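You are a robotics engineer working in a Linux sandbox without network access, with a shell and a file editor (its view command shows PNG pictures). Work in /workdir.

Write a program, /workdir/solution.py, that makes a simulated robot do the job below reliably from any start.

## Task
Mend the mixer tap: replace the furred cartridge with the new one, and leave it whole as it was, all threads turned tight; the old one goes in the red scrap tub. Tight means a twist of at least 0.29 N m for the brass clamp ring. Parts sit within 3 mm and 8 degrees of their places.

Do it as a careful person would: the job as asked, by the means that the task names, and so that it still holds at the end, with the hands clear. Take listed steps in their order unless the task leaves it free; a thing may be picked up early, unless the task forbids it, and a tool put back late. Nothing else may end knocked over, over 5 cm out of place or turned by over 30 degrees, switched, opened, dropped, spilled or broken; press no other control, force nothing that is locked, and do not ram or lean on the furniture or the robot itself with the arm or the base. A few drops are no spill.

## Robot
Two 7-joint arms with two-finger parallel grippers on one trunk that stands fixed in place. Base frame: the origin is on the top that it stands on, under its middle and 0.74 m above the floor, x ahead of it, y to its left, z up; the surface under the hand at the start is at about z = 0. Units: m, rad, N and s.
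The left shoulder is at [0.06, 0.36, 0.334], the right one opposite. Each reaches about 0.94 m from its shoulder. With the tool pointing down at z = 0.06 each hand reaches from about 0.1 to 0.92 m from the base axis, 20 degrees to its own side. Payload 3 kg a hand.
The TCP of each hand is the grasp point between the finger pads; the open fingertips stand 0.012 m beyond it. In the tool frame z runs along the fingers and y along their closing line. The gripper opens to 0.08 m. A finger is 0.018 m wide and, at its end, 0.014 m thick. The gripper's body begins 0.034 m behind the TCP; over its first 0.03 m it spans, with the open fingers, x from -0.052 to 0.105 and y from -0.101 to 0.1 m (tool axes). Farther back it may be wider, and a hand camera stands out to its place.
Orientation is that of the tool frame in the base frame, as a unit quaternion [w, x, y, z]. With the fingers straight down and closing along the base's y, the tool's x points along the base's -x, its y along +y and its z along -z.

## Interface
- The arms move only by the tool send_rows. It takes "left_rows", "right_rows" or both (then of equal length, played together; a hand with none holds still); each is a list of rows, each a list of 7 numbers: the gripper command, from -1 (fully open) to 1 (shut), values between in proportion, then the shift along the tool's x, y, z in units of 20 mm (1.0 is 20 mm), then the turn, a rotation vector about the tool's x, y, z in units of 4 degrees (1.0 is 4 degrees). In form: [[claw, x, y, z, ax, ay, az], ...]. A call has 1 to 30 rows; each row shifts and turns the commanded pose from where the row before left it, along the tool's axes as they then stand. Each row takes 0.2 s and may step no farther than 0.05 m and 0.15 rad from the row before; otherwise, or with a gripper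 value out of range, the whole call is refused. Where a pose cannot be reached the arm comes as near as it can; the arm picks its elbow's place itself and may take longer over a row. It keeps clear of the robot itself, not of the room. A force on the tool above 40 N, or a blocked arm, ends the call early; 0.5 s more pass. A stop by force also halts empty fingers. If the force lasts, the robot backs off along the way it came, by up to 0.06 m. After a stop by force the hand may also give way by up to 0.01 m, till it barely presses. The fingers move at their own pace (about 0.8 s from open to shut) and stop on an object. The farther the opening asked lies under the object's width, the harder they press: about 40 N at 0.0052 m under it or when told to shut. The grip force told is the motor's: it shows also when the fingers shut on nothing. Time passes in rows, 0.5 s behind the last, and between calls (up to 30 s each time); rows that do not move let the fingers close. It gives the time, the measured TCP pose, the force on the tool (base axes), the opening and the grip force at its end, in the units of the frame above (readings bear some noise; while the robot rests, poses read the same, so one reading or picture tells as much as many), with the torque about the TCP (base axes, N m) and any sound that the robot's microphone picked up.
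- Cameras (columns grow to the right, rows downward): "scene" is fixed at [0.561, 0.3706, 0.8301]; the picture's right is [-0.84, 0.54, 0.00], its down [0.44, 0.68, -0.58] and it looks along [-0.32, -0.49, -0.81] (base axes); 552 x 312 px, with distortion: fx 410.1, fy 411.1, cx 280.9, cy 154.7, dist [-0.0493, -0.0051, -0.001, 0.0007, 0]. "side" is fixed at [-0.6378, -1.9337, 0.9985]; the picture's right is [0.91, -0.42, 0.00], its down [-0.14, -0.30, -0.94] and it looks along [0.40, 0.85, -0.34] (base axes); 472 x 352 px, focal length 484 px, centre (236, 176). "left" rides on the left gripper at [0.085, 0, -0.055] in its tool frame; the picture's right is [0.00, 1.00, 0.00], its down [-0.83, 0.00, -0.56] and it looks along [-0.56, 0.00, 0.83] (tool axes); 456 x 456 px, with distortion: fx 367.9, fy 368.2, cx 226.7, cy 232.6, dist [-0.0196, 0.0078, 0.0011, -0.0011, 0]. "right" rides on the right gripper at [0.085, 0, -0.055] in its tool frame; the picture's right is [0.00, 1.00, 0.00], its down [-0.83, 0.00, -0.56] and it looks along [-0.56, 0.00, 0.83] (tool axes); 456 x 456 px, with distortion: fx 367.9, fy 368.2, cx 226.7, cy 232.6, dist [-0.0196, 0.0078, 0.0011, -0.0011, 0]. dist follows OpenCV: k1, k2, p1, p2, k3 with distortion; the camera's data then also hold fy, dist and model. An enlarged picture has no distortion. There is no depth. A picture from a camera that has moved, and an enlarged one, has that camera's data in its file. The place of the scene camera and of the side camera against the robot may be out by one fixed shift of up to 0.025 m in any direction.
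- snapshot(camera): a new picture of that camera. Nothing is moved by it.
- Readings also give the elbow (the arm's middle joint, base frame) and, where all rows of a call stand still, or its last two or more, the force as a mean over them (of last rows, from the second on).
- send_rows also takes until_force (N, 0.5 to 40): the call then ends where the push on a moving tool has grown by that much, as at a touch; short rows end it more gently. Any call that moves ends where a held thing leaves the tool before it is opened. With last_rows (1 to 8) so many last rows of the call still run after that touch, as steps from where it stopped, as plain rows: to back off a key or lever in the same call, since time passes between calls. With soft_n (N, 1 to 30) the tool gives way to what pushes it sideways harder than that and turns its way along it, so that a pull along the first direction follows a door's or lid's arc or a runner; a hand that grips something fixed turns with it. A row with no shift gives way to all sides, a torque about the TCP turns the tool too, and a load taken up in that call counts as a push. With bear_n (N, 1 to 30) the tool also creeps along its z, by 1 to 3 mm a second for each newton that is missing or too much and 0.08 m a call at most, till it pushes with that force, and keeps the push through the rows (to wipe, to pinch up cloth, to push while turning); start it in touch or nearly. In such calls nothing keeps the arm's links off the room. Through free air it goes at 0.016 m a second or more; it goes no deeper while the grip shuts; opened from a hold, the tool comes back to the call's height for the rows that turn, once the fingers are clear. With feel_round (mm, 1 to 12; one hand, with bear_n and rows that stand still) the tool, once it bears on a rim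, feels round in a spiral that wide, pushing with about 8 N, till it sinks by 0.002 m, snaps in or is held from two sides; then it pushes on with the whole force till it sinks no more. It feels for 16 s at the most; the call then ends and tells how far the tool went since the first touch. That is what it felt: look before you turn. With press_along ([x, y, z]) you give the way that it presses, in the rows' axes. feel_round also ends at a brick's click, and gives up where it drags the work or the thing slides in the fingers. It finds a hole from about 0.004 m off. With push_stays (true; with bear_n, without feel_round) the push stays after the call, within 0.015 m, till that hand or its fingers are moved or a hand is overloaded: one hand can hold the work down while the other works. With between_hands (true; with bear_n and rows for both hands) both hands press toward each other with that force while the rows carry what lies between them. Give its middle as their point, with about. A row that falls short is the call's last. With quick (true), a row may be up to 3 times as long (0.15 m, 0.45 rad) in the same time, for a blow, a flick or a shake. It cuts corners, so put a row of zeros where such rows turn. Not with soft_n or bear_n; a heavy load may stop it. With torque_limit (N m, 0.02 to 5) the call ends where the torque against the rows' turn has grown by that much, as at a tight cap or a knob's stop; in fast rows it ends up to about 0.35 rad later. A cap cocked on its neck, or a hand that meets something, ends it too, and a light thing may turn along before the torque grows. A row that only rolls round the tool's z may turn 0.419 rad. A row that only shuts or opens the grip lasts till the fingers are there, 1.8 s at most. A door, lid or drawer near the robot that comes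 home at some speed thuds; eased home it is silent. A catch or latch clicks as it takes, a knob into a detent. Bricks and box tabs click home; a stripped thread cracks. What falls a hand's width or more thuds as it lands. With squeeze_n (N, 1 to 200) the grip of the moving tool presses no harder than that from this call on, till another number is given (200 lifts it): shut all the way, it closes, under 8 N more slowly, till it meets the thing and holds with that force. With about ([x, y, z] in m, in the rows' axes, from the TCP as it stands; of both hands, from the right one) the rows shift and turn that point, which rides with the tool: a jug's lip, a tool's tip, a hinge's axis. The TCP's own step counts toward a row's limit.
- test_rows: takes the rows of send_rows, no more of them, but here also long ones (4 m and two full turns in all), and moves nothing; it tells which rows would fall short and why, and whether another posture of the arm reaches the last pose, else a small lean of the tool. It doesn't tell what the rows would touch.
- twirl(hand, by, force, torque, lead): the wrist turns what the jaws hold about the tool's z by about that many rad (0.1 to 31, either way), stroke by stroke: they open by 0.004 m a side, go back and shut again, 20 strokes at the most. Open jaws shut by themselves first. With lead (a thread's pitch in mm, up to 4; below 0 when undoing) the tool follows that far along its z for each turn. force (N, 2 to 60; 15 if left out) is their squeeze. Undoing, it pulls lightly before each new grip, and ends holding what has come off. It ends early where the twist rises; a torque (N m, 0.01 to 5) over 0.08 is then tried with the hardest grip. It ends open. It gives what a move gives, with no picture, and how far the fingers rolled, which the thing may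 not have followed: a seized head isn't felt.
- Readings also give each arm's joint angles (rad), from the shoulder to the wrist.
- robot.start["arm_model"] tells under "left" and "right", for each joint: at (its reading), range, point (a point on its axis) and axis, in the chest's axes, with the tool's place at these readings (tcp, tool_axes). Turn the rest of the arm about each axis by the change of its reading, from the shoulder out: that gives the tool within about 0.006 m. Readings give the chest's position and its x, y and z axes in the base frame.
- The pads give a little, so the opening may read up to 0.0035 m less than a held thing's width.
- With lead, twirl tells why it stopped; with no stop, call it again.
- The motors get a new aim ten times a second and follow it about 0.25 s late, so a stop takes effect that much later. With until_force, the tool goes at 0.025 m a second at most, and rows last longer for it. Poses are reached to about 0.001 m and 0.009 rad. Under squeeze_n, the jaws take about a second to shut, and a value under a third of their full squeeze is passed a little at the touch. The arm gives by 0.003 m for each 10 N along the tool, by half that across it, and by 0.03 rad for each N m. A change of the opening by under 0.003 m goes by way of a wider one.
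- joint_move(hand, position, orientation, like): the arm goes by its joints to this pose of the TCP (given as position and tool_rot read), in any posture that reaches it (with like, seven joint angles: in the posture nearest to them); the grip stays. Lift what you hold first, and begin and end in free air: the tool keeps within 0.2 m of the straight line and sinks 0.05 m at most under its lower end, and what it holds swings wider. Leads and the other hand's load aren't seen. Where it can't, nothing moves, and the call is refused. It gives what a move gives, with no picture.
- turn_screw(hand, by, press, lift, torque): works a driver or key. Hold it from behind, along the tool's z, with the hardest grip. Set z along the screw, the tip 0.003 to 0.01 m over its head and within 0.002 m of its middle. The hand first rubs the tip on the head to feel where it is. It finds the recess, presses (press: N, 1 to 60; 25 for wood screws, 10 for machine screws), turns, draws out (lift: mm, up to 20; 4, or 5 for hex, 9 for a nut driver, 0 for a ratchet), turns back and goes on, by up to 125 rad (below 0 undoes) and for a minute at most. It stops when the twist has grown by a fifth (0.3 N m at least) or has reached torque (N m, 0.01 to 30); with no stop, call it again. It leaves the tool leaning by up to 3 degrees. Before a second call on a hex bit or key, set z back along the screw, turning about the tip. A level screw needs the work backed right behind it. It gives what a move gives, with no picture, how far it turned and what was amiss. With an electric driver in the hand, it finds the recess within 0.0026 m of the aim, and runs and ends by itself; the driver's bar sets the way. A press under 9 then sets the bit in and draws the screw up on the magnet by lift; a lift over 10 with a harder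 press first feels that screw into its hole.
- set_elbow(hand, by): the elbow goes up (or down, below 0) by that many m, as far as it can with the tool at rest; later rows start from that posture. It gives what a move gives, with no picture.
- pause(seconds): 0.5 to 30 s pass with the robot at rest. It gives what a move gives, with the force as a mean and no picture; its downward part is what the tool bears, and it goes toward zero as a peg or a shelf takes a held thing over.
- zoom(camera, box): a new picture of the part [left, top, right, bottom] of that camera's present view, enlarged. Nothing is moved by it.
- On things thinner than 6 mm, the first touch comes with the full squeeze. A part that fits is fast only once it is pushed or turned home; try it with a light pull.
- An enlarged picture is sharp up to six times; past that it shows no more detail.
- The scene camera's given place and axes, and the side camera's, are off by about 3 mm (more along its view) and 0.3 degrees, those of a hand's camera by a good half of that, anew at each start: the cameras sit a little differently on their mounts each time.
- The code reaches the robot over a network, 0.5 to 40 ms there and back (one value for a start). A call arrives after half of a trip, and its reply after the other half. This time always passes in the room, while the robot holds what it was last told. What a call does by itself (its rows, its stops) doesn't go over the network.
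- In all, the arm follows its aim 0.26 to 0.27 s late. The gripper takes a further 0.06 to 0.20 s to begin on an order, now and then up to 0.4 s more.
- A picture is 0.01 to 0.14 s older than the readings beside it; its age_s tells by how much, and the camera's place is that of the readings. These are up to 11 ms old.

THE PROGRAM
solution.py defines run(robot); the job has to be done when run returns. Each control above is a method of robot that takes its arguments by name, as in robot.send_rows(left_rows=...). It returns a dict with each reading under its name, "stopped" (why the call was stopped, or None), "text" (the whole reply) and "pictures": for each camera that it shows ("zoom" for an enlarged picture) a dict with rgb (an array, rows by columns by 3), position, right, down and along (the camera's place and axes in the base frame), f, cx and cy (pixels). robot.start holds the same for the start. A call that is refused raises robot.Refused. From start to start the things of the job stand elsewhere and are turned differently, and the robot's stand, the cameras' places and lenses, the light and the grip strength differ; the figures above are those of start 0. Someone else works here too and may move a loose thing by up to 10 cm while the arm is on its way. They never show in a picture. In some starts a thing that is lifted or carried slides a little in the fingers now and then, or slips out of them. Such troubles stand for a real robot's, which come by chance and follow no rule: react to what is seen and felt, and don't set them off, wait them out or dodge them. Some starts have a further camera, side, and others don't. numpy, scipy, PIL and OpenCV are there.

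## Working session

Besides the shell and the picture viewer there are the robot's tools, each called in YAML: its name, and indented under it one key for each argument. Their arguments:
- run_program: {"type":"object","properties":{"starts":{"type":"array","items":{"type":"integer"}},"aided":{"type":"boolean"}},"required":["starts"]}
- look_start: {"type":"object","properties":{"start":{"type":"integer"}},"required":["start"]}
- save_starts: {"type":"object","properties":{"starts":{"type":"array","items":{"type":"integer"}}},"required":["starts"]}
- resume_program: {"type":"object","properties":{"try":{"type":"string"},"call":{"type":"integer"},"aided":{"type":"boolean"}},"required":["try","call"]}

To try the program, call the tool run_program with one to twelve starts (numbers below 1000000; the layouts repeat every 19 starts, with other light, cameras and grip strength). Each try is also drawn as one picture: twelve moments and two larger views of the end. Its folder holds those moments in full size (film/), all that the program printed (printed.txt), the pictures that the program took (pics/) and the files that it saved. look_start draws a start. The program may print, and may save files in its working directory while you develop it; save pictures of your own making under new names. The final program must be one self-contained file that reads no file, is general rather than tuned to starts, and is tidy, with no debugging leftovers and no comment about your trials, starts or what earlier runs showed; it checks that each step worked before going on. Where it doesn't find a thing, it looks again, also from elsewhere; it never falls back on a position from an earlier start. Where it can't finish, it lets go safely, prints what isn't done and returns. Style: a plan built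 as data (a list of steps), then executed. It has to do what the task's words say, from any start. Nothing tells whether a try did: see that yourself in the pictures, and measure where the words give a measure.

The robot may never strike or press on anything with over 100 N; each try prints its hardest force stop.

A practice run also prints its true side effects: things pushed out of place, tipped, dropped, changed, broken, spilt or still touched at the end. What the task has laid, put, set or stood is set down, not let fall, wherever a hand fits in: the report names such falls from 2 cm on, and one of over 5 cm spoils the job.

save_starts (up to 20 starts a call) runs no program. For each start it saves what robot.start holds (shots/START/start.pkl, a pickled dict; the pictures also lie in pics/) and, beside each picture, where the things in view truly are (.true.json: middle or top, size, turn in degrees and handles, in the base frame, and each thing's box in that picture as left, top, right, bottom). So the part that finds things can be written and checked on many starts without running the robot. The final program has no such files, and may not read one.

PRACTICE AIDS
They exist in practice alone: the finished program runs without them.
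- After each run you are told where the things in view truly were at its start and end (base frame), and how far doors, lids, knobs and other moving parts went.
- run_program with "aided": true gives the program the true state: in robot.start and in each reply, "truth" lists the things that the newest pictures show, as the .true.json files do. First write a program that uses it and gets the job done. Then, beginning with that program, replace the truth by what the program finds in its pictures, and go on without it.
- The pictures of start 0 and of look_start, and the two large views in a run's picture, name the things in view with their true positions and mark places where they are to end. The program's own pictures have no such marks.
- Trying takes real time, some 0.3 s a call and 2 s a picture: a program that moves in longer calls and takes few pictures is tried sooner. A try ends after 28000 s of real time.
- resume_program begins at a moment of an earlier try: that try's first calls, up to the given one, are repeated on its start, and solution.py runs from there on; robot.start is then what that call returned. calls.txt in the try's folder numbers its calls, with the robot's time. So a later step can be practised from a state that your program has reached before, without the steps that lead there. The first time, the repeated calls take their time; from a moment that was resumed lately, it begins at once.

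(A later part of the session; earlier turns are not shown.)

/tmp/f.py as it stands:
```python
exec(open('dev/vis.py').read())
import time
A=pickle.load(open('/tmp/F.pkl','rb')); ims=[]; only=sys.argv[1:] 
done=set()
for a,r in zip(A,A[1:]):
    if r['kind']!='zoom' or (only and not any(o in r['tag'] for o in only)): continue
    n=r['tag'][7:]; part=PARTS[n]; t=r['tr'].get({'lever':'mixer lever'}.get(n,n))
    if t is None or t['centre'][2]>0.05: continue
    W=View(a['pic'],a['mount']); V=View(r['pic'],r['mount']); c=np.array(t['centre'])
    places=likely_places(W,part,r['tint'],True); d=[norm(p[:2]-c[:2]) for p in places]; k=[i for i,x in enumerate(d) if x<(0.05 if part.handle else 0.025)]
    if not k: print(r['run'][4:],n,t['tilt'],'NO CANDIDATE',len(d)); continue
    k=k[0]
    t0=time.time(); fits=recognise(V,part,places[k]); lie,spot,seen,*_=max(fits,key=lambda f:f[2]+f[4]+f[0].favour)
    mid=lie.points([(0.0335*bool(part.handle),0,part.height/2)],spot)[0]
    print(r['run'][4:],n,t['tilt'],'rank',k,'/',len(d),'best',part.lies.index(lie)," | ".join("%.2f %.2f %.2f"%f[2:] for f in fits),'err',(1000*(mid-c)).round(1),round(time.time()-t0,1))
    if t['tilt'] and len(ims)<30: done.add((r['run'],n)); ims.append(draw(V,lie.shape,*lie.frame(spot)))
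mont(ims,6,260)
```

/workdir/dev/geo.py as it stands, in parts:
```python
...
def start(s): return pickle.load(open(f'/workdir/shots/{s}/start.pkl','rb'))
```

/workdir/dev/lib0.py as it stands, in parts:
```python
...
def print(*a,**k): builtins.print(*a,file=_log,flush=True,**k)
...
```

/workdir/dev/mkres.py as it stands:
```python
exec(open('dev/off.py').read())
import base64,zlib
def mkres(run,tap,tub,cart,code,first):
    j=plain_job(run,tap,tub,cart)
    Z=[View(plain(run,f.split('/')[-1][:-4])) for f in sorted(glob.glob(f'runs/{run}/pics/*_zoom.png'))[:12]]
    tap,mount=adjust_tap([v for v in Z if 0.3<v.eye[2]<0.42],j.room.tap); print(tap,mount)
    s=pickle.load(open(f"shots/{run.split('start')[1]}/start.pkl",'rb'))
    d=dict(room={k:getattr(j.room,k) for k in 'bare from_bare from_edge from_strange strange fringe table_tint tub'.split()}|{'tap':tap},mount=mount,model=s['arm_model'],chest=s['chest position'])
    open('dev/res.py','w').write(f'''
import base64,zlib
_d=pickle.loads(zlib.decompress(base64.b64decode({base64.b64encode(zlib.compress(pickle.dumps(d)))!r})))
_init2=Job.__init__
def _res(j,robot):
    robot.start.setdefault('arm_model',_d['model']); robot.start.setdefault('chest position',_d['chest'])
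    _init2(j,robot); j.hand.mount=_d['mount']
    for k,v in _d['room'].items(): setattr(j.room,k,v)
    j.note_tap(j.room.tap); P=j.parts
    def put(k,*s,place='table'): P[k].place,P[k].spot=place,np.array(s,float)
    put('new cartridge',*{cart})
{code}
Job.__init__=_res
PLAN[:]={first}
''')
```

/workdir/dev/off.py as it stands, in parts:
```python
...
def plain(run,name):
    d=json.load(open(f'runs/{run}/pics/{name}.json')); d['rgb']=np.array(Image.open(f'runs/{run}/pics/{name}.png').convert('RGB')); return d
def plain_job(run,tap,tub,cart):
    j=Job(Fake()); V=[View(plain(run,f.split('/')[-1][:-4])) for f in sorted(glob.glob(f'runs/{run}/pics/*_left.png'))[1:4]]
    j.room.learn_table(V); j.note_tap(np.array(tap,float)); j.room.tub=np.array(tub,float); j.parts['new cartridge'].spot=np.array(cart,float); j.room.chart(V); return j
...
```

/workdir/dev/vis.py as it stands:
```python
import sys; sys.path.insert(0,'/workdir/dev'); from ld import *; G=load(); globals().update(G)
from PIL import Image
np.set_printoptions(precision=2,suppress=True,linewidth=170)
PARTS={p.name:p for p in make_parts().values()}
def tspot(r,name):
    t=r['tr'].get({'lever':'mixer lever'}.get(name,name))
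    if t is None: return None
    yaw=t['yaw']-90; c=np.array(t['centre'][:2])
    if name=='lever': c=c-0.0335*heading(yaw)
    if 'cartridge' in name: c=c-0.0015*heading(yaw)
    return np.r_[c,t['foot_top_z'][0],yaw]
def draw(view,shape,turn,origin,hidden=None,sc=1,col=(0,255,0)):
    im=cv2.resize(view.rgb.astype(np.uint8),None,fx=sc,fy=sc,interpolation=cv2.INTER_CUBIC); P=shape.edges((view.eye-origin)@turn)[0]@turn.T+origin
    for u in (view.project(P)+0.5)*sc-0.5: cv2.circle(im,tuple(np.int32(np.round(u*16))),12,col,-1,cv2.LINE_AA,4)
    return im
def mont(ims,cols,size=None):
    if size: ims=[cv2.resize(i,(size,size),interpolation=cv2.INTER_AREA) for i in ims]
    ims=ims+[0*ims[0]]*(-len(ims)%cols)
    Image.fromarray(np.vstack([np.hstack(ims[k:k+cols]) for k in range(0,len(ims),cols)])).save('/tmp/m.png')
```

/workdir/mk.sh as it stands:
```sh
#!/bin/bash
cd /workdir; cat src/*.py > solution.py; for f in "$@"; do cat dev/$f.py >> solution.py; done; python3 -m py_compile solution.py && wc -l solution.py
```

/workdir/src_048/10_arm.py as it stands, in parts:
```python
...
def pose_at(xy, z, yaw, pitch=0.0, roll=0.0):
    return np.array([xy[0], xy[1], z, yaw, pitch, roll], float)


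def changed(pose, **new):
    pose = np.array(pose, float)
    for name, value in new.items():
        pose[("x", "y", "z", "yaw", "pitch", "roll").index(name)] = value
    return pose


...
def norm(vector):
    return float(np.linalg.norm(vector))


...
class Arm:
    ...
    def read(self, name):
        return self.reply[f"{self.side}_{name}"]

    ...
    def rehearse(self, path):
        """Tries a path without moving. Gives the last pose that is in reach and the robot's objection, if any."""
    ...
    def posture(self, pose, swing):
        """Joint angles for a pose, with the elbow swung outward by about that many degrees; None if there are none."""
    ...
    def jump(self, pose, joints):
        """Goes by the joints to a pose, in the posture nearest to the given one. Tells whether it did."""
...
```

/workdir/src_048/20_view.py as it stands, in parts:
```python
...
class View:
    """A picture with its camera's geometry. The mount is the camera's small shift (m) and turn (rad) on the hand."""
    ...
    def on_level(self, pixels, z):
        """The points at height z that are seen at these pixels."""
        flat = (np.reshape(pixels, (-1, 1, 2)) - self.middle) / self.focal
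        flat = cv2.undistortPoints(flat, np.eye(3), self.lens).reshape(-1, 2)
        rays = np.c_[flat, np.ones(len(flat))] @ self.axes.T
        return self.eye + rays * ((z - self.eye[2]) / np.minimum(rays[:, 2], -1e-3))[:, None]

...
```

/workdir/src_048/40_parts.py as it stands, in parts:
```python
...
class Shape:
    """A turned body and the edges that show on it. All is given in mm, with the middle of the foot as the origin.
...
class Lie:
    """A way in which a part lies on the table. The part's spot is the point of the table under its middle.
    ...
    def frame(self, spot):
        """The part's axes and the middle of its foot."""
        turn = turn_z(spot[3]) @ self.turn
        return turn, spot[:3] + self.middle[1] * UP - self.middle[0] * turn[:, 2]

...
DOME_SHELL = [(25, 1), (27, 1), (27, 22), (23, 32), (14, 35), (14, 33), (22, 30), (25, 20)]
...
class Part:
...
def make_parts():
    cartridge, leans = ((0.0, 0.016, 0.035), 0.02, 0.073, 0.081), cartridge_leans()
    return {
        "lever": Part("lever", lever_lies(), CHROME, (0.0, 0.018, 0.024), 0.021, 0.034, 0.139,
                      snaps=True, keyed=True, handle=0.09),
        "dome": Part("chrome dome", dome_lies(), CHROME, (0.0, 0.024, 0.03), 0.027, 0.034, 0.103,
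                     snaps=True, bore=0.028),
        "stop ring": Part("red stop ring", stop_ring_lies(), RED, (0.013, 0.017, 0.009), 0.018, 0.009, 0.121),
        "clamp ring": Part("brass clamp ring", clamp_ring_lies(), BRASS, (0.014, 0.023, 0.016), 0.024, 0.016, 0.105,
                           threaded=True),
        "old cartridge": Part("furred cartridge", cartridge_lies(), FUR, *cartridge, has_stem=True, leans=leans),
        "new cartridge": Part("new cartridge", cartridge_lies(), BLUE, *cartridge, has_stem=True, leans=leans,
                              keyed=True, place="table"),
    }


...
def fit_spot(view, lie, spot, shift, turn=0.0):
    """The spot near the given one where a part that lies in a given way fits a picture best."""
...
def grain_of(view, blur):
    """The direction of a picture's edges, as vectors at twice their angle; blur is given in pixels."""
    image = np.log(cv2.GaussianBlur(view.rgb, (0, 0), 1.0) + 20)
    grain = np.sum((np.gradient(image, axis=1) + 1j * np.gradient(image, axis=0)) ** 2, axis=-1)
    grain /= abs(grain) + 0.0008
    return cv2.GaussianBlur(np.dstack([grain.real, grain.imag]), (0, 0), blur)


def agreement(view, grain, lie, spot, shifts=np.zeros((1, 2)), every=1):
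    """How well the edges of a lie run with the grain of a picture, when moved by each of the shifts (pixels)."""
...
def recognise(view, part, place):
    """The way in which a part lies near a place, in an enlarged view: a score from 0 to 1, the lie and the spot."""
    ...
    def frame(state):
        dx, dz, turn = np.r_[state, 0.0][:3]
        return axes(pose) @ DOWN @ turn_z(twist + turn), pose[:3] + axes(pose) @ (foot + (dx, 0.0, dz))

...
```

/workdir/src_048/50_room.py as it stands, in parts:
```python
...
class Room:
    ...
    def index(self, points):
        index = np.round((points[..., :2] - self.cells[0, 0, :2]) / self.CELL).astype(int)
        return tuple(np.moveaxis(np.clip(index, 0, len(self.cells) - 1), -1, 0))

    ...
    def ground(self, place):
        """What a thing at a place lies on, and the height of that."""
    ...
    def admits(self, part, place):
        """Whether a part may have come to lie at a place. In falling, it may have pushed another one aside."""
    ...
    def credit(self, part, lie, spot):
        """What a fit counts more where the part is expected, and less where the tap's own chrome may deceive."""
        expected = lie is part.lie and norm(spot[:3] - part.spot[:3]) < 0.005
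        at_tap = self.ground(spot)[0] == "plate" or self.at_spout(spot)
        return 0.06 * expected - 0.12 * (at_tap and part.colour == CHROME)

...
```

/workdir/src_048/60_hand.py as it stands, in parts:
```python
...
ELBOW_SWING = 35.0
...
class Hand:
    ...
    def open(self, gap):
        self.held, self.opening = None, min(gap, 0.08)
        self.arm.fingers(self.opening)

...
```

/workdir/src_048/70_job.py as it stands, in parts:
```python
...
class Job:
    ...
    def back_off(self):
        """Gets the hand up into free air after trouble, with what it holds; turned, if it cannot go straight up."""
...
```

View /tmp/m100.png

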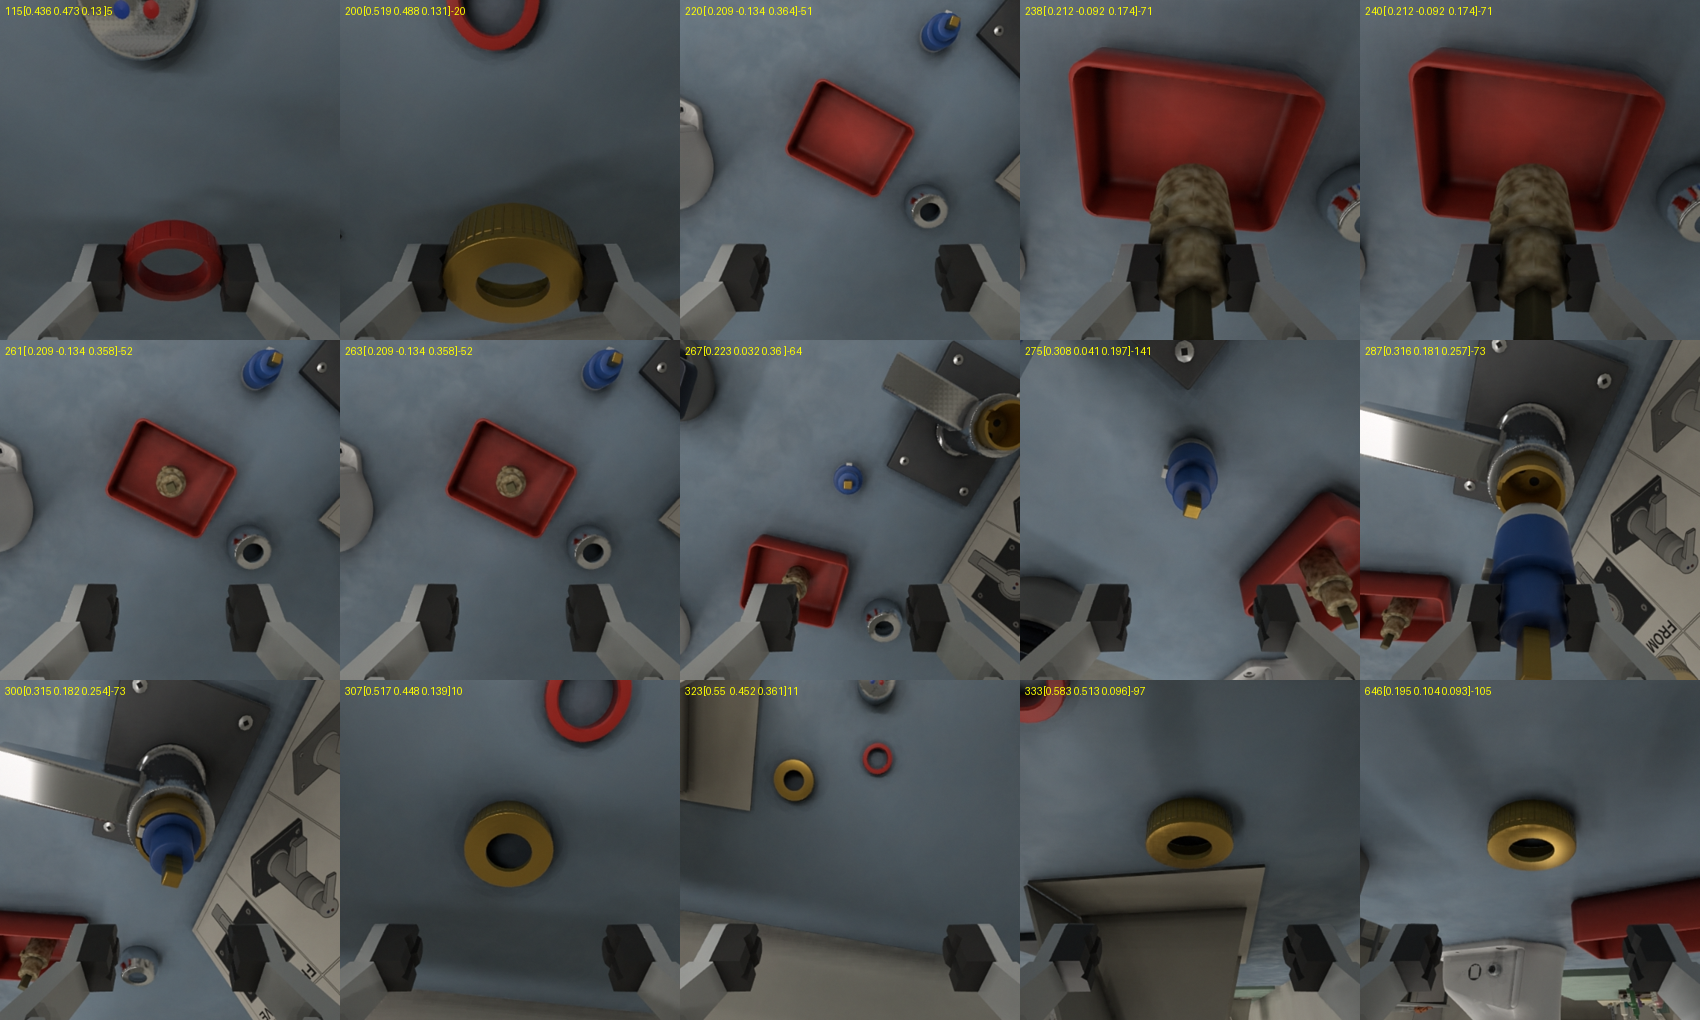

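View /tmp/m101.png

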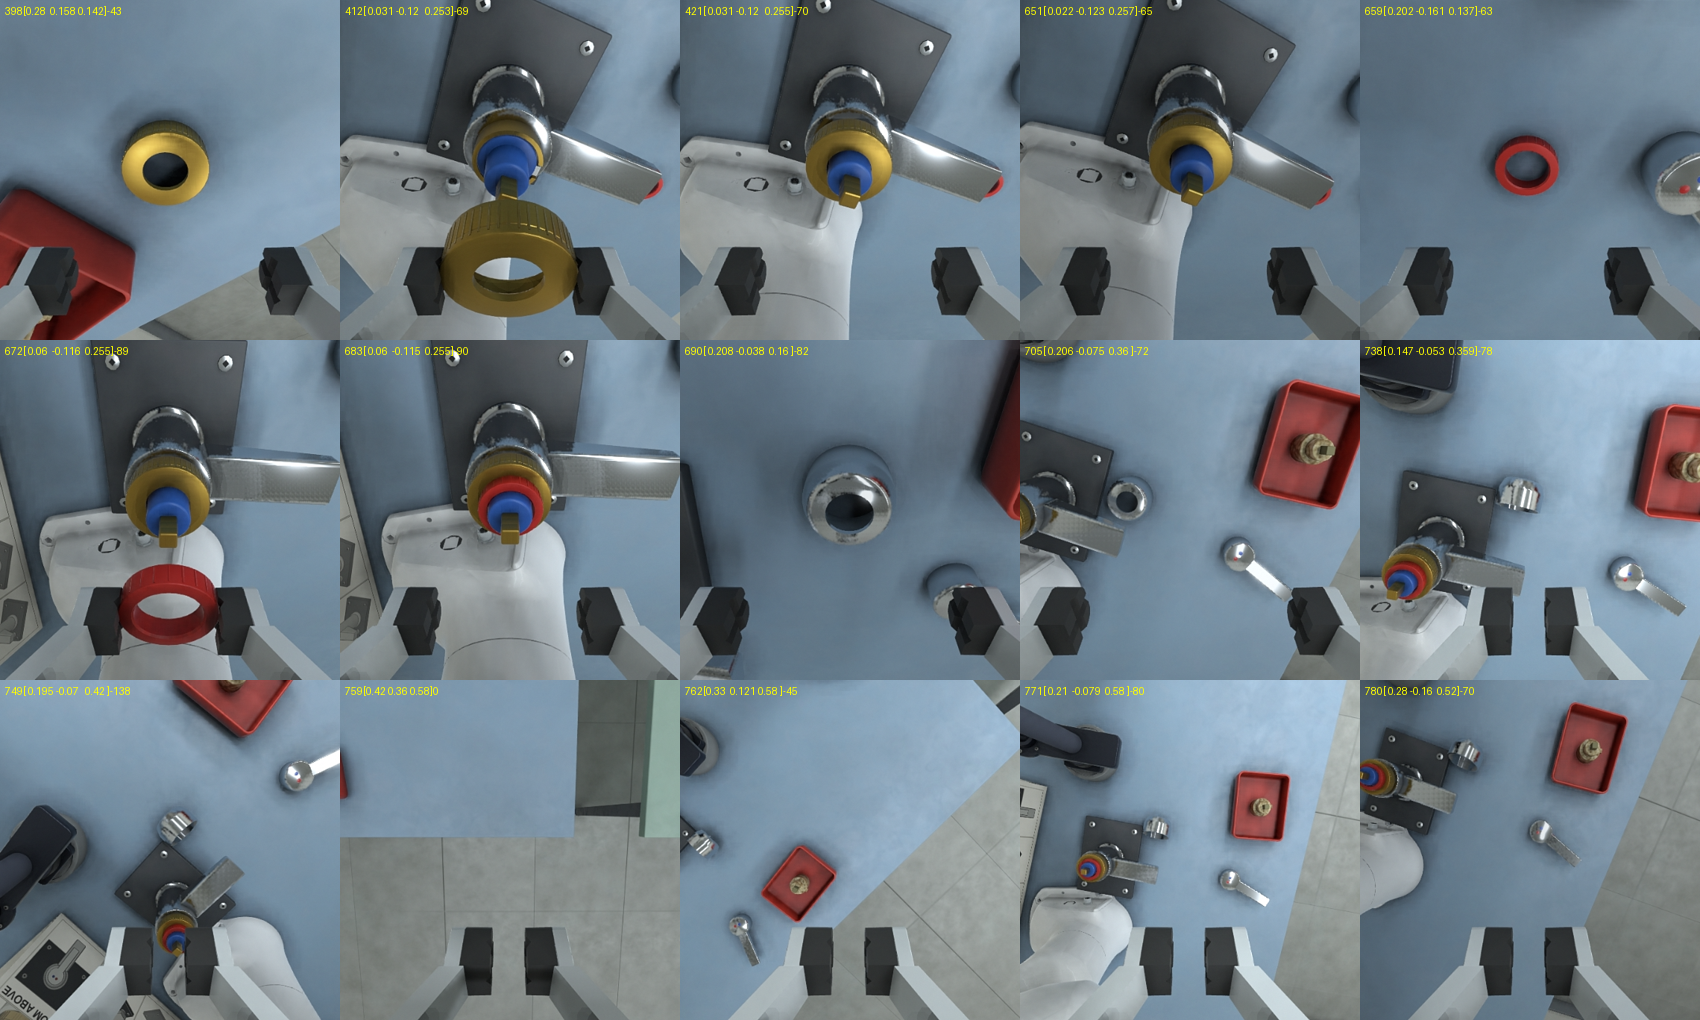

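```bash
cd /workdir && cat > /tmp/m100.py <<'EOF'
exec(open('dev/mkres.py').read().replace("*_zoom.png'))[:12]","*_zoom.png'))[:6]").replace("""f"shots/{run.split('start')[1]}/start.pkl\"""","'shots/62/start.pkl'"))
code='''    pass
def _probe(j):
    a=j.arm; log(a.pose,a.read('joint angles'),a.low,a.high)
    def t(*path):
        r=a.rehearse(list(path)); log('T',path[-1],'->',r[0],r[1][-420:].replace('\\n',' '))
    h=a.aim.copy(); hub=pose_at((0.27,0.02),0.32,-58)
    t(changed(h,z=0.15)); t(changed(h,z=0.15),changed(h,z=0.15,pitch=0)); t(changed(h,z=0.32),hub); t(changed(h,z=0.2),changed(hub,z=0.2),hub)
    j.back_off(); h=a.aim.copy(); log(a.pose,a.read('joint angles'))
    t(changed(h,pitch=0)); t(changed(h,z=0.32),hub); t(hub); t(changed(h,y=h[1]-0.08,x=h[0]+0.04),hub)
    log(a.jump(hub,a.posture(hub,ELBOW_SWING)),a.pose,a.read('joint angles'))
'''
mkres('048_start100',[.34,.1,0,180],[.239,-.173,0,-169],[.241,-.013,0,0],code,"[('probe',_probe,None)]")
EOF
python3 /tmp/m100.py && ./mk.sh trace res; cat > /tmp/t101.py <<'EOF'
exec(open('dev/off.py').read())
np.set_printoptions(precision=3)
run='048_start101'
j=plain_job(run,[.06,-.2,0,0],[.345,-.04,0,-84],[.162,.054,0,0]); P=j.parts
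def put(k,*s,place='table'): P[k].place,P[k].spot=place,np.array(s,float)
put('new cartridge',.06,-.2,.081,0,place='tap'); put('old cartridge',.348,-.04,.004,0); put('lever',.3185,-.2,0,-20); put('dome',.15,-.07,0,0,place='lost'); D=P['dome']
for f in sorted(glob.glob(f'runs/{run}/pics/7*_zoom.png')):
    n=f.split('/')[-1][:-4]; v=View(plain(run,n)); 
    place=v.on_level(v.size/2,0.017)[0]*(1,1,0)
    if norm(place[:2]-(.15,-.125))<0.03 or n>'780':
        place[2]=j.room.ground(place)[1]; s,lie,spot=recognise(v,D,place); print(n,place,round(s,2),D.lies.index(lie),spot,j.room.credit(D,lie,spot),j.room.admits(D,spot))
pickle.dump({k:getattr(j.room,k) for k in 'bare from_bare from_edge from_strange strange fringe table_tint tub tap'.split()},open('/tmp/r101.pkl','wb'))
EOF
python3 /tmp/t101.py
```

```text
[  0.34   0.1   -0.   179.78] [-0.  0. -0.  0. -0. -0.]
2255 solution.py
739_zoom [ 0.162 -0.116  0.   ] 0.25 2 [  0.15   -0.116   0.    -90.356] 0.0 True
750_zoom [ 0.163 -0.116  0.   ] 0.23 2 [  0.152  -0.115   0.    -92.244] 0.0 True
763_zoom [ 0.159 -0.119  0.   ] 0.23 2 [  0.151  -0.119   0.    -93.572] 0.0 True
772_zoom [ 0.16  -0.116  0.   ] 0.23 0 [ 0.148 -0.117  0.     0.   ] 0.0 True
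781_zoom [ 0.159 -0.114  0.   ] 0.27 2 [  0.151  -0.12    0.    -92.433] 0.0 True
782_zoom [ 0.115 -0.202  0.012] 0.27 2 [  0.106  -0.204   0.012 -92.161] -0.12 True
783_zoom [ 0.131 -0.205  0.   ] 0.25 2 [  0.118  -0.206   0.    -90.689] -0.12 True
784_zoom [ 0.029 -0.148  0.012] 0.25 2 [  0.04   -0.149   0.012 178.467] -0.12 True
785_zoom [ 0.345 -0.032  0.004] 0.46 2 [ 0.363 -0.018  0.004  5.878] 0.0 True
786_zoom [ 0.282 -0.43   0.   ] 0.16 2 [ 0.284 -0.439  0.    28.95 ] 0.0 True
787_zoom [ 0.318 -0.42   0.   ] 0.3 2 [  0.312  -0.42    0.    -72.517] 0.0 True
```

resume_program:
  try: "048_start100"
  call: 319
  aided: true

```text
start 100: the program ran to its end; ended at 416 s after 12 calls; force stops 0; side effects: none; picture: runs/049_start100/film.png
truly, at the start (base frame, m): new cartridge middle [0.241, -0.013, 0.036], turned -158.0 degrees; chrome dome middle [0.34, 0.1, 0.12], turned -90.0 degrees; mixer lever middle [0.306, 0.1, 0.155], turned -90.0 degrees; red scrap tub top [0.239, -0.173, 0.004], turned -169.0 degrees; leaflet middle [0.523, 0.119, 0.133], turned -89.0 degrees
truly, at the end (base frame, m): new cartridge middle [0.339, 0.1, 0.117], turned -90.0 degrees; brass clamp ring middle [0.161, -0.021, 0.008], turned 5.0 degrees; chrome dome middle [0.38, -0.18, 0.017], turned -121.0 degrees; mixer lever middle [0.406, 0.458, 0.017], turned -85.0 degrees; furred cartridge middle [0.239, -0.173, 0.04], turned -118.0 degrees; red scrap tub top [0.239, -0.173, 0.004], turned -169.0 degrees; leaflet middle [0.523, 0.119, 0.133], turned -89.0 degrees; red scrap tub middle [0.239, -0.173, 0.02], turned 11.0 degrees; little body lotion bottle middle [0.36, -1.12, 0.036], turned -90.0 degrees
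The tap is mended.
```

```bash
cd /workdir; cut -c1-620 $(ls -d runs/*_start100 | tail -1)/log.txt | grep -v "  test:"
```

```text
[0 0s] ## probe
[0 0s] [  0.1609  -0.0197   0.2008 -85.0809 -24.8606  -0.0878] [-0.262, -0.297, 1.239, 2.618, -1.944, -0.51, 1.628] [-2.8623 -1.7279 -2.8623  0.1047 -2.8623 -0.576  -3.6477] [2.8623 1.7279 2.8623 3.0369 2.8623 3.1241 2.0769]
[1 0s] T [  0.1609  -0.0197   0.15   -85.0809 -24.8606  -0.0878] -> [  0.1609  -0.0197   0.15   -85.0809 -24.8606  -0.0878] 
[2 0s] T [  0.1609  -0.0197   0.15   -85.0809   0.      -0.0878] -> [  0.1609  -0.0197   0.15   -85.0809   0.      -0.0878] 
[3 0s] T [  0.27   0.02   0.32 -58.     0.     0.  ] -> [  0.1609  -0.0197   0.2485 -85.0809 -24.8606  -0.0878] left hand would fall short: row 3, 4, 5, 6, 7, 8, 9, 10, 11, 12, 13 (row 3: joint 6, 7 at its end (1 is at the shoulder); short by 0.013 m and 0.0 rad; another posture of the arm reaches the last pose)
[4 0s] T [  0.27   0.02   0.32 -58.     0.     0.  ] -> [  0.1882  -0.0098   0.2    -78.3107 -18.6454  -0.0658] left hand would fall short: row 4, 5, 6, 7, 8, 9, 10, 11, 12, 13, 14 (row 4: joint 6, 7 at its end (1 is at the shoulder); short by 0.007 m and 0.052 rad; another posture of the arm reaches the last pose)
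[5 412s]      send 1 {'squeeze_n': 200} [ 0.1609 -0.0197  0.2007] [-85.1 -24.9  -0.1] F [-0.03, -0.07, 0.1] T -0.01 gap 0.0801     
[7 413s]      send 1 {'until_force': 20} [ 0.1609 -0.0197  0.2007] [-85.1 -24.9  -0.1] F [-0.2, -0.6, 0.3] T -0.02 gap 0.0801     
[7 413s] [  0.1609  -0.0197   0.2007 -85.0809 -24.8606  -0.0878] [-0.262, -0.295, 1.239, 2.618, -1.944, -0.51, 1.628]
[8 413s] T [  0.1609  -0.0197   0.2008 -85.0809   0.       0.    ] -> [  0.1609  -0.0197   0.2008 -85.0809 -14.9163   0.    ] left hand would fall short: row 3, 4, 5 (row 3: joint 6, 7 at its end (1 is at the shoulder); short by 0.001 m and 0.087 rad; another posture of the arm reaches the last pose)
[9 413s] T [  0.27   0.02   0.32 -58.     0.     0.  ] -> [  0.1609  -0.0197   0.2485 -85.0809 -24.8606   0.    ] left hand would fall short: row 3, 4, 5, 6, 7, 8, 9, 10, 11, 12, 13 (row 3: joint 6, 7 at its end (1 is at the shoulder); short by 0.013 m and 0.0 rad; another posture of the arm reaches the last pose)
[10 413s] T [  0.27   0.02   0.32 -58.     0.     0.  ] -> [  0.1745  -0.0147   0.2157 -81.6958 -21.753    0.    ] left hand would fall short: row 2, 3, 4, 5, 6, 7, 8 (row 2: joint 6, 7 at its end (1 is at the shoulder); short by 0.011 m and 0.052 rad; another posture of the arm reaches the last pose)
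[11 413s] T [  0.27   0.02   0.32 -58.     0.     0.  ] -> [  0.2095  -0.0847   0.2157 -81.6958 -21.753    0.    ] left hand would fall short: row 6, 7, 8, 9, 10, 11, 12 (row 6: joint 6, 7 at its end (1 is at the shoulder); short by 0.024 m and 0.087 rad; another posture of the arm reaches the last pose)
[12 416s]      join 0  [0.2699 0.0202 0.3201] [-57.8  -0.1   0.2] F [-0.4, 0.5, -0.2] T 0.02 gap 0.0801    q[-1.1  0.7  2.2  2.5 -0.6  1.2  0.5] 
[12 416s] True [  0.2699   0.0202   0.3201 -57.7977  -0.1453   0.2112] [-1.129, 0.719, 2.246, 2.519, -0.59, 1.192, 0.492]
[12 416s] ## The tap is mended.
```

```bash
cd /workdir && cat > /tmp/t102.py <<'EOF'
exec(open('dev/off.py').read())
np.set_printoptions(precision=3)
run='048_start101'; D=PARTS['chrome dome']; ims=[]
import copy
for n in ('739','750','763','772','781'):
    v=View(plain(run,n+'_zoom')); place=np.array([.152,-.117,0]); scale=v.focal[0]/norm(v.eye-place); fine=grain_of(v,0.0004*scale); out=[]
    for tilt in (90,104):
        lie=Lie(D.lies[2].shape,D.lies[2].holds,(0,0,-tilt),(0.017,0.027))
        best=max(((agreement(v,fine,lie,s)[0],s) for s in (fit_spot(v,lie,np.r_[place,y],0.004,5) for y in list(range(-20,21,10))+list(range(160,201,10)))),key=lambda e:e[0])
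        out.append((tilt,round(best[0],2),best[1]))
        im=draw(v,lie.shape,*lie.frame(best[1])); h=len(im); ims.append(im[h//8:-h//8,h//8:-h//8])
    print(n,out)
mont(ims,4,400)
EOF
python3 /tmp/t102.py
```

```text
739 [(90, np.float64(0.13), array([ 0.147, -0.112,  0.   ,  2.311])), (104, np.float64(0.14), array([ 0.149, -0.112,  0.   , 17.133]))]
750 [(90, np.float64(0.12), array([  0.149,  -0.112,   0.   , 178.006])), (104, np.float64(0.16), array([ 0.149, -0.112,  0.   ,  0.317]))]
763 [(90, np.float64(0.15), array([  0.148,  -0.115,   0.   , 187.733])), (104, np.float64(0.15), array([ 0.152, -0.114,  0.   , 17.933]))]
772 [(90, np.float64(0.21), array([  0.15 ,  -0.113,   0.   , 173.828])), (104, np.float64(0.19), array([  0.147,  -0.112,   0.   , 158.933]))]
781 [(90, np.float64(0.21), array([  0.156,  -0.115,   0.   , 167.061])), (104, np.float64(0.22), array([ 0.153, -0.116,  0.   , 10.95 ]))]
```

View /tmp/m.png

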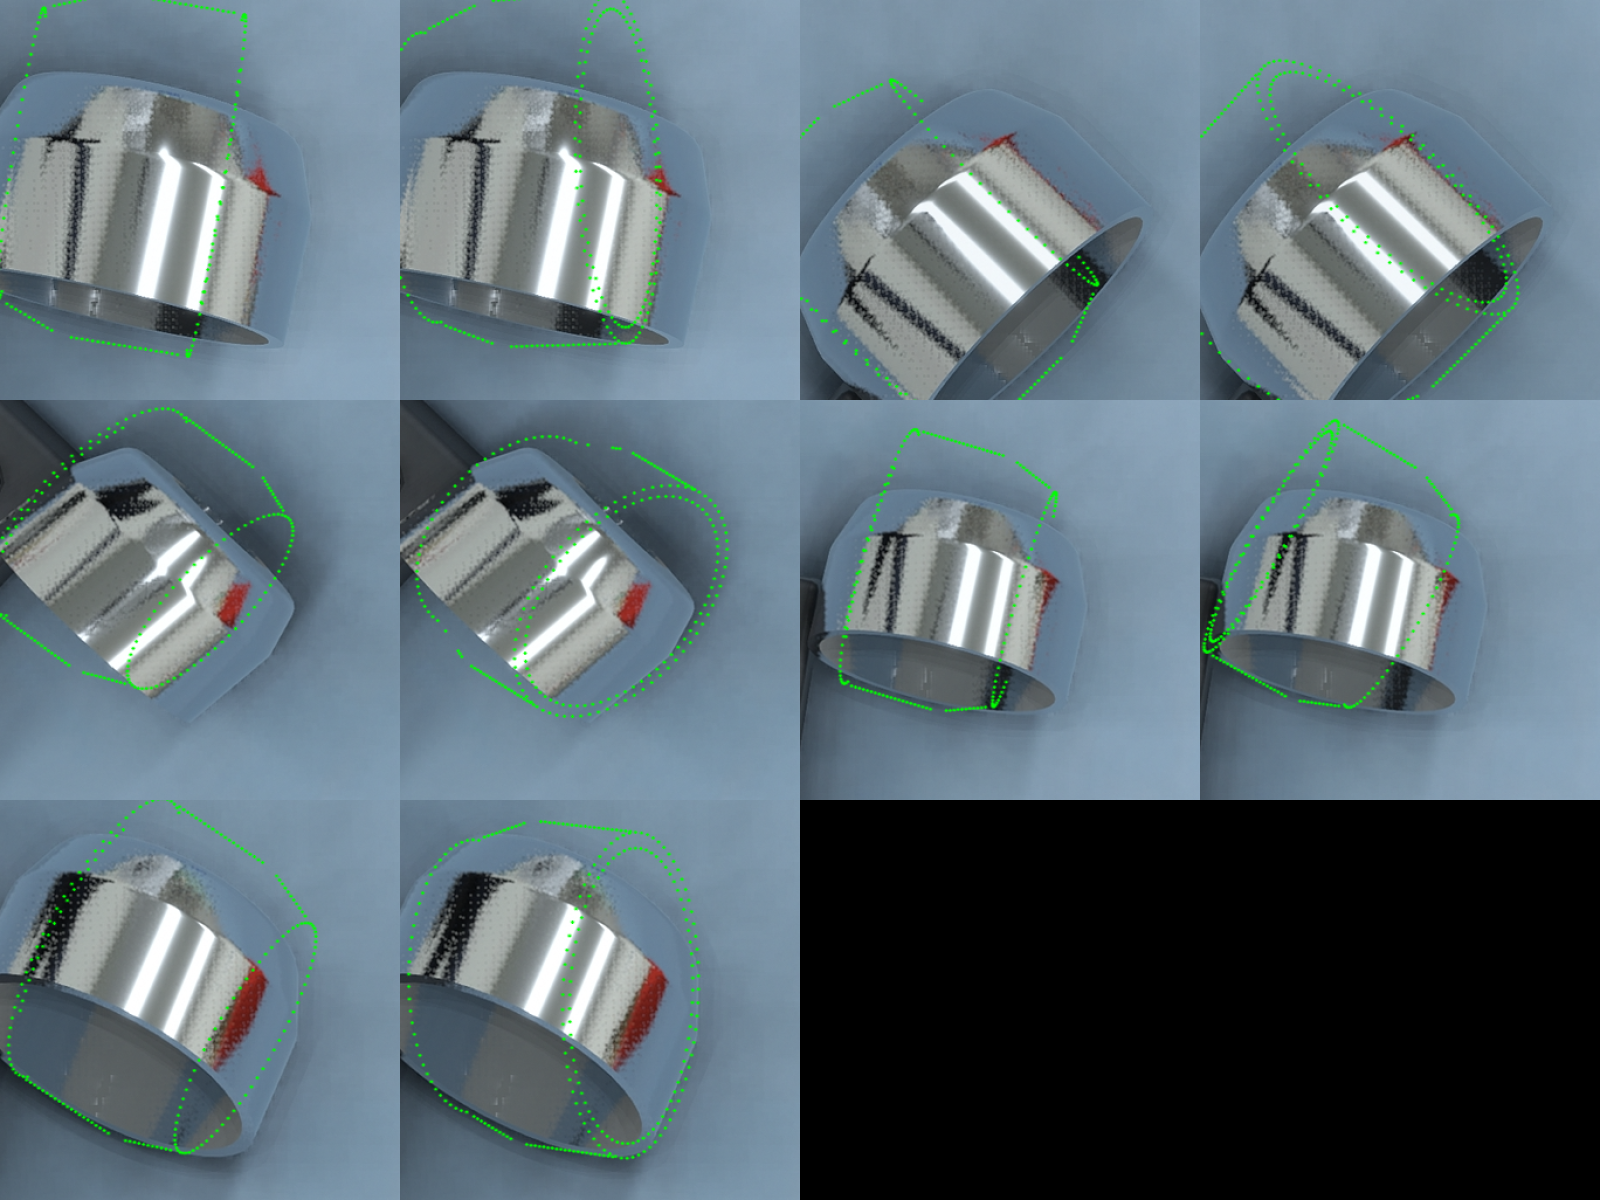

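```bash
cd /workdir && cat > /tmp/t102.py <<'EOF'
exec(open('dev/off.py').read())
np.set_printoptions(precision=3)
run='048_start101'; D=PARTS['chrome dome']; ims=[]
S2=Shape(DOME_SHELL, [(28.1, 1), (25.5, 1), (23.8, 33),(28.1,22)], flanks=[((28.1, 1), (28.1, 22)), ((28.1, 22), (23.8, 33))])
for n in ('739','750','772','781'):
    v=View(plain(run,n+'_zoom')); place=np.array([.152,-.117,0]); scale=v.focal[0]/norm(v.eye-place); fine=grain_of(v,0.0004*scale); out=[]
    for sh in (D.lies[2].shape,S2):
      for tilt in (86,90,94,98,104):
        lie=Lie(sh,D.lies[2].holds,(0,0,-tilt),(0.017,0.027))
        best=max(((agreement(v,fine,lie,s)[0],s) for s in (fit_spot(v,lie,np.r_[place,y],0.004,5) for y in (-92,))),key=lambda e:e[0])
        out.append((tilt,round(float(best[0]),2)))
        if tilt==90: im=draw(v,lie.shape,*lie.frame(best[1])); ims.append(im)
    print(n,out)
mont(ims,4,400)
EOF
python3 /tmp/t102.py
```

```text
739 [(86, 0.17), (90, 0.22), (94, 0.27), (98, 0.32), (104, 0.26), (86, 0.18), (90, 0.16), (94, 0.15), (98, 0.21), (104, 0.25)]
750 [(86, 0.25), (90, 0.3), (94, 0.25), (98, 0.16), (104, 0.25), (86, 0.19), (90, 0.22), (94, 0.17), (98, 0.21), (104, 0.24)]
772 [(86, 0.34), (90, 0.29), (94, 0.13), (98, 0.23), (104, 0.24), (86, 0.25), (90, 0.18), (94, 0.04), (98, 0.2), (104, 0.23)]
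781 [(86, 0.19), (90, 0.13), (94, 0.12), (98, 0.18), (104, 0.29), (86, 0.08), (90, 0.06), (94, 0.08), (98, 0.13), (104, 0.23)]
```

View /tmp/m.png

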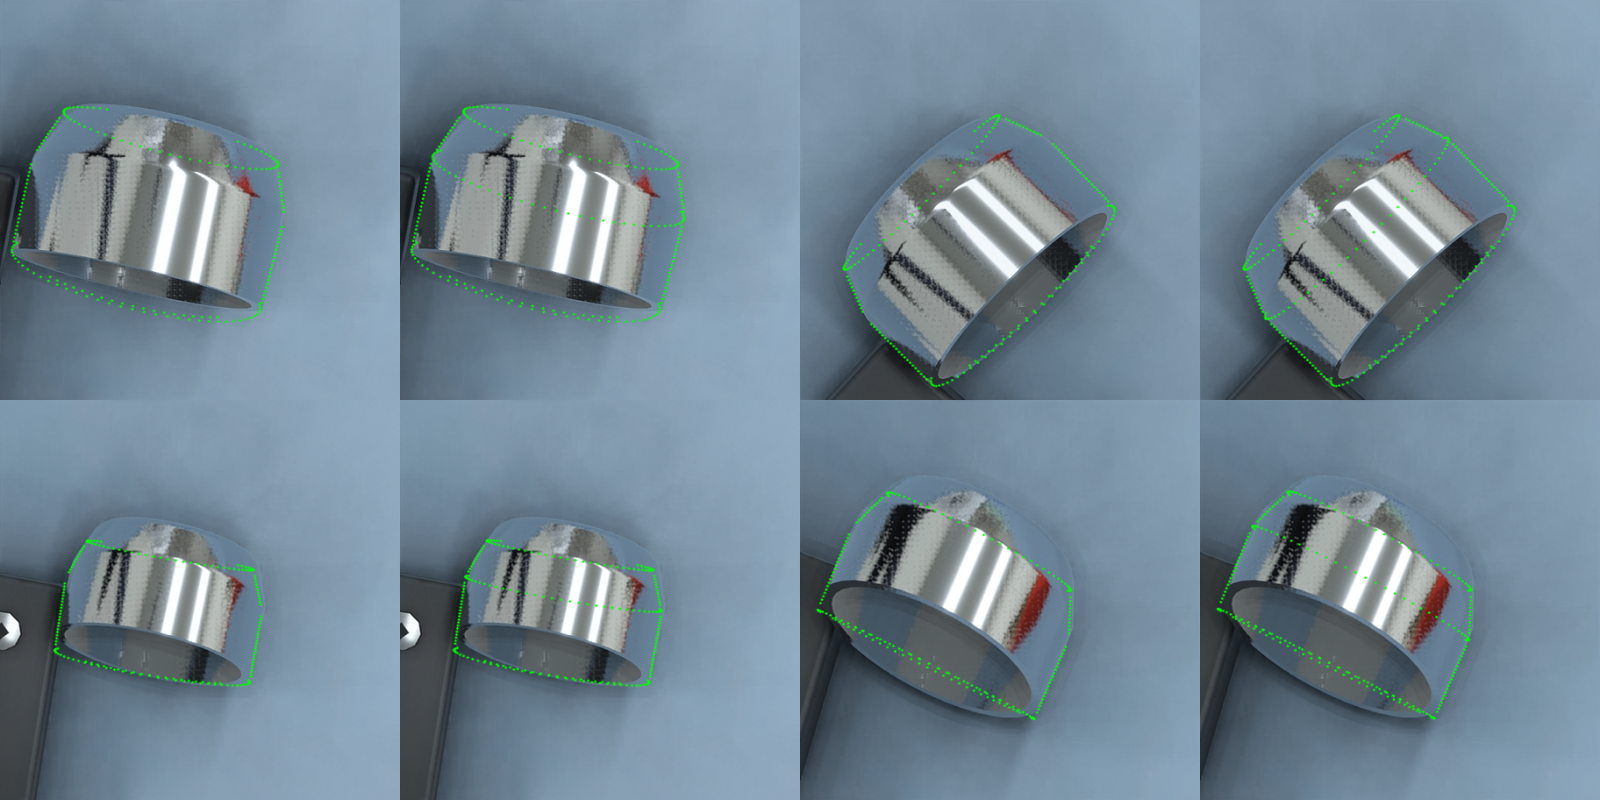

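```bash
cd /workdir && sed -i 's/(86,90,94,98,104)/(108,111,114,117,120)/; s/tilt==90/tilt==114/' /tmp/t102.py && python3 /tmp/t102.py; grep -h "recognise chrome" runs/0[23]*/log.txt | awk '{print $NF}' | sort | uniq -c | sort -k2 -n | tr '\n' ' '
```

```text
739 [(108, 0.38), (111, 0.28), (114, 0.25), (117, 0.13), (120, 0.12), (108, 0.33), (111, 0.27), (114, 0.24), (117, 0.17), (120, 0.11)]
750 [(108, 0.44), (111, 0.33), (114, 0.22), (117, 0.17), (120, 0.15), (108, 0.41), (111, 0.32), (114, 0.22), (117, 0.16), (120, 0.15)]
772 [(108, 0.44), (111, 0.4), (114, 0.3), (117, 0.21), (120, 0.21), (108, 0.42), (111, 0.42), (114, 0.29), (117, 0.21), (120, 0.19)]
781 [(108, 0.44), (111, 0.48), (114, 0.36), (117, 0.27), (120, 0.25), (108, 0.43), (111, 0.47), (114, 0.37), (117, 0.27), (120, 0.25)]
     44 0)       7 7)      36 14)     317 180) 
```

```bash
cd /workdir && cat > /tmp/t103.py <<'EOF'
exec(open('dev/off.py').read())
run='048_start101'; D=PARTS['chrome dome']; place=np.array([.152,-.117,0])
V=[View(plain(run,n+'_zoom')) for n in ('739','750','763','772','781')]; F=[grain_of(v,0.0004*v.focal[0]/norm(v.eye-place)) for v in V]
for tilt,inner,top in product((107,108.5),(25.5,26.3),((23.8,33),(24.3,34))):
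    sh=Shape(DOME_SHELL, [(28.1, 1), (inner, 1), top], flanks=[((28.1, 1), (28.1, 22)), ((28.1, 22), top)]); lie=Lie(sh,D.lies[2].holds,(0,0,-tilt),(0.017,0.027))
    print(tilt,inner,top,[round(float(agreement(v,f,lie,fit_spot(v,lie,np.r_[place,-92],0.004,5))[0]),2) for v,f in zip(V,F)])
EOF
python3 /tmp/t103.py; grep -l "MOVED chrome.*tilt \(9.\|10.\|11.\)$" runs/*/log.txt; grep -h "chrome dome.*\(tilt \|, \)\(9[0-9]\|10[0-9]\|11[0-9]\))\?$" runs/*/log.txt | cut -c1-200 | head -5
```

```text
107 25.5 (23.8, 33) [0.28, 0.33, 0.43, 0.36, 0.36]
107 25.5 (24.3, 34) [0.2, 0.31, 0.29, 0.36, 0.39]
107 26.3 (23.8, 33) [0.28, 0.34, 0.42, 0.37, 0.37]
107 26.3 (24.3, 34) [0.21, 0.3, 0.29, 0.37, 0.36]
108.5 25.5 (23.8, 33) [0.45, 0.47, 0.43, 0.51, 0.49]
108.5 25.5 (24.3, 34) [0.43, 0.42, 0.41, 0.47, 0.46]
108.5 26.3 (23.8, 33) [0.44, 0.46, 0.43, 0.5, 0.47]
108.5 26.3 (24.3, 34) [0.43, 0.42, 0.41, 0.47, 0.44]
runs/025_start0/log.txt
[63 99s] MOVED chrome dome [0.482, 0.36, 0.173] -> [0.16, 0.426, 0.028] -33.0 tilt 99
```

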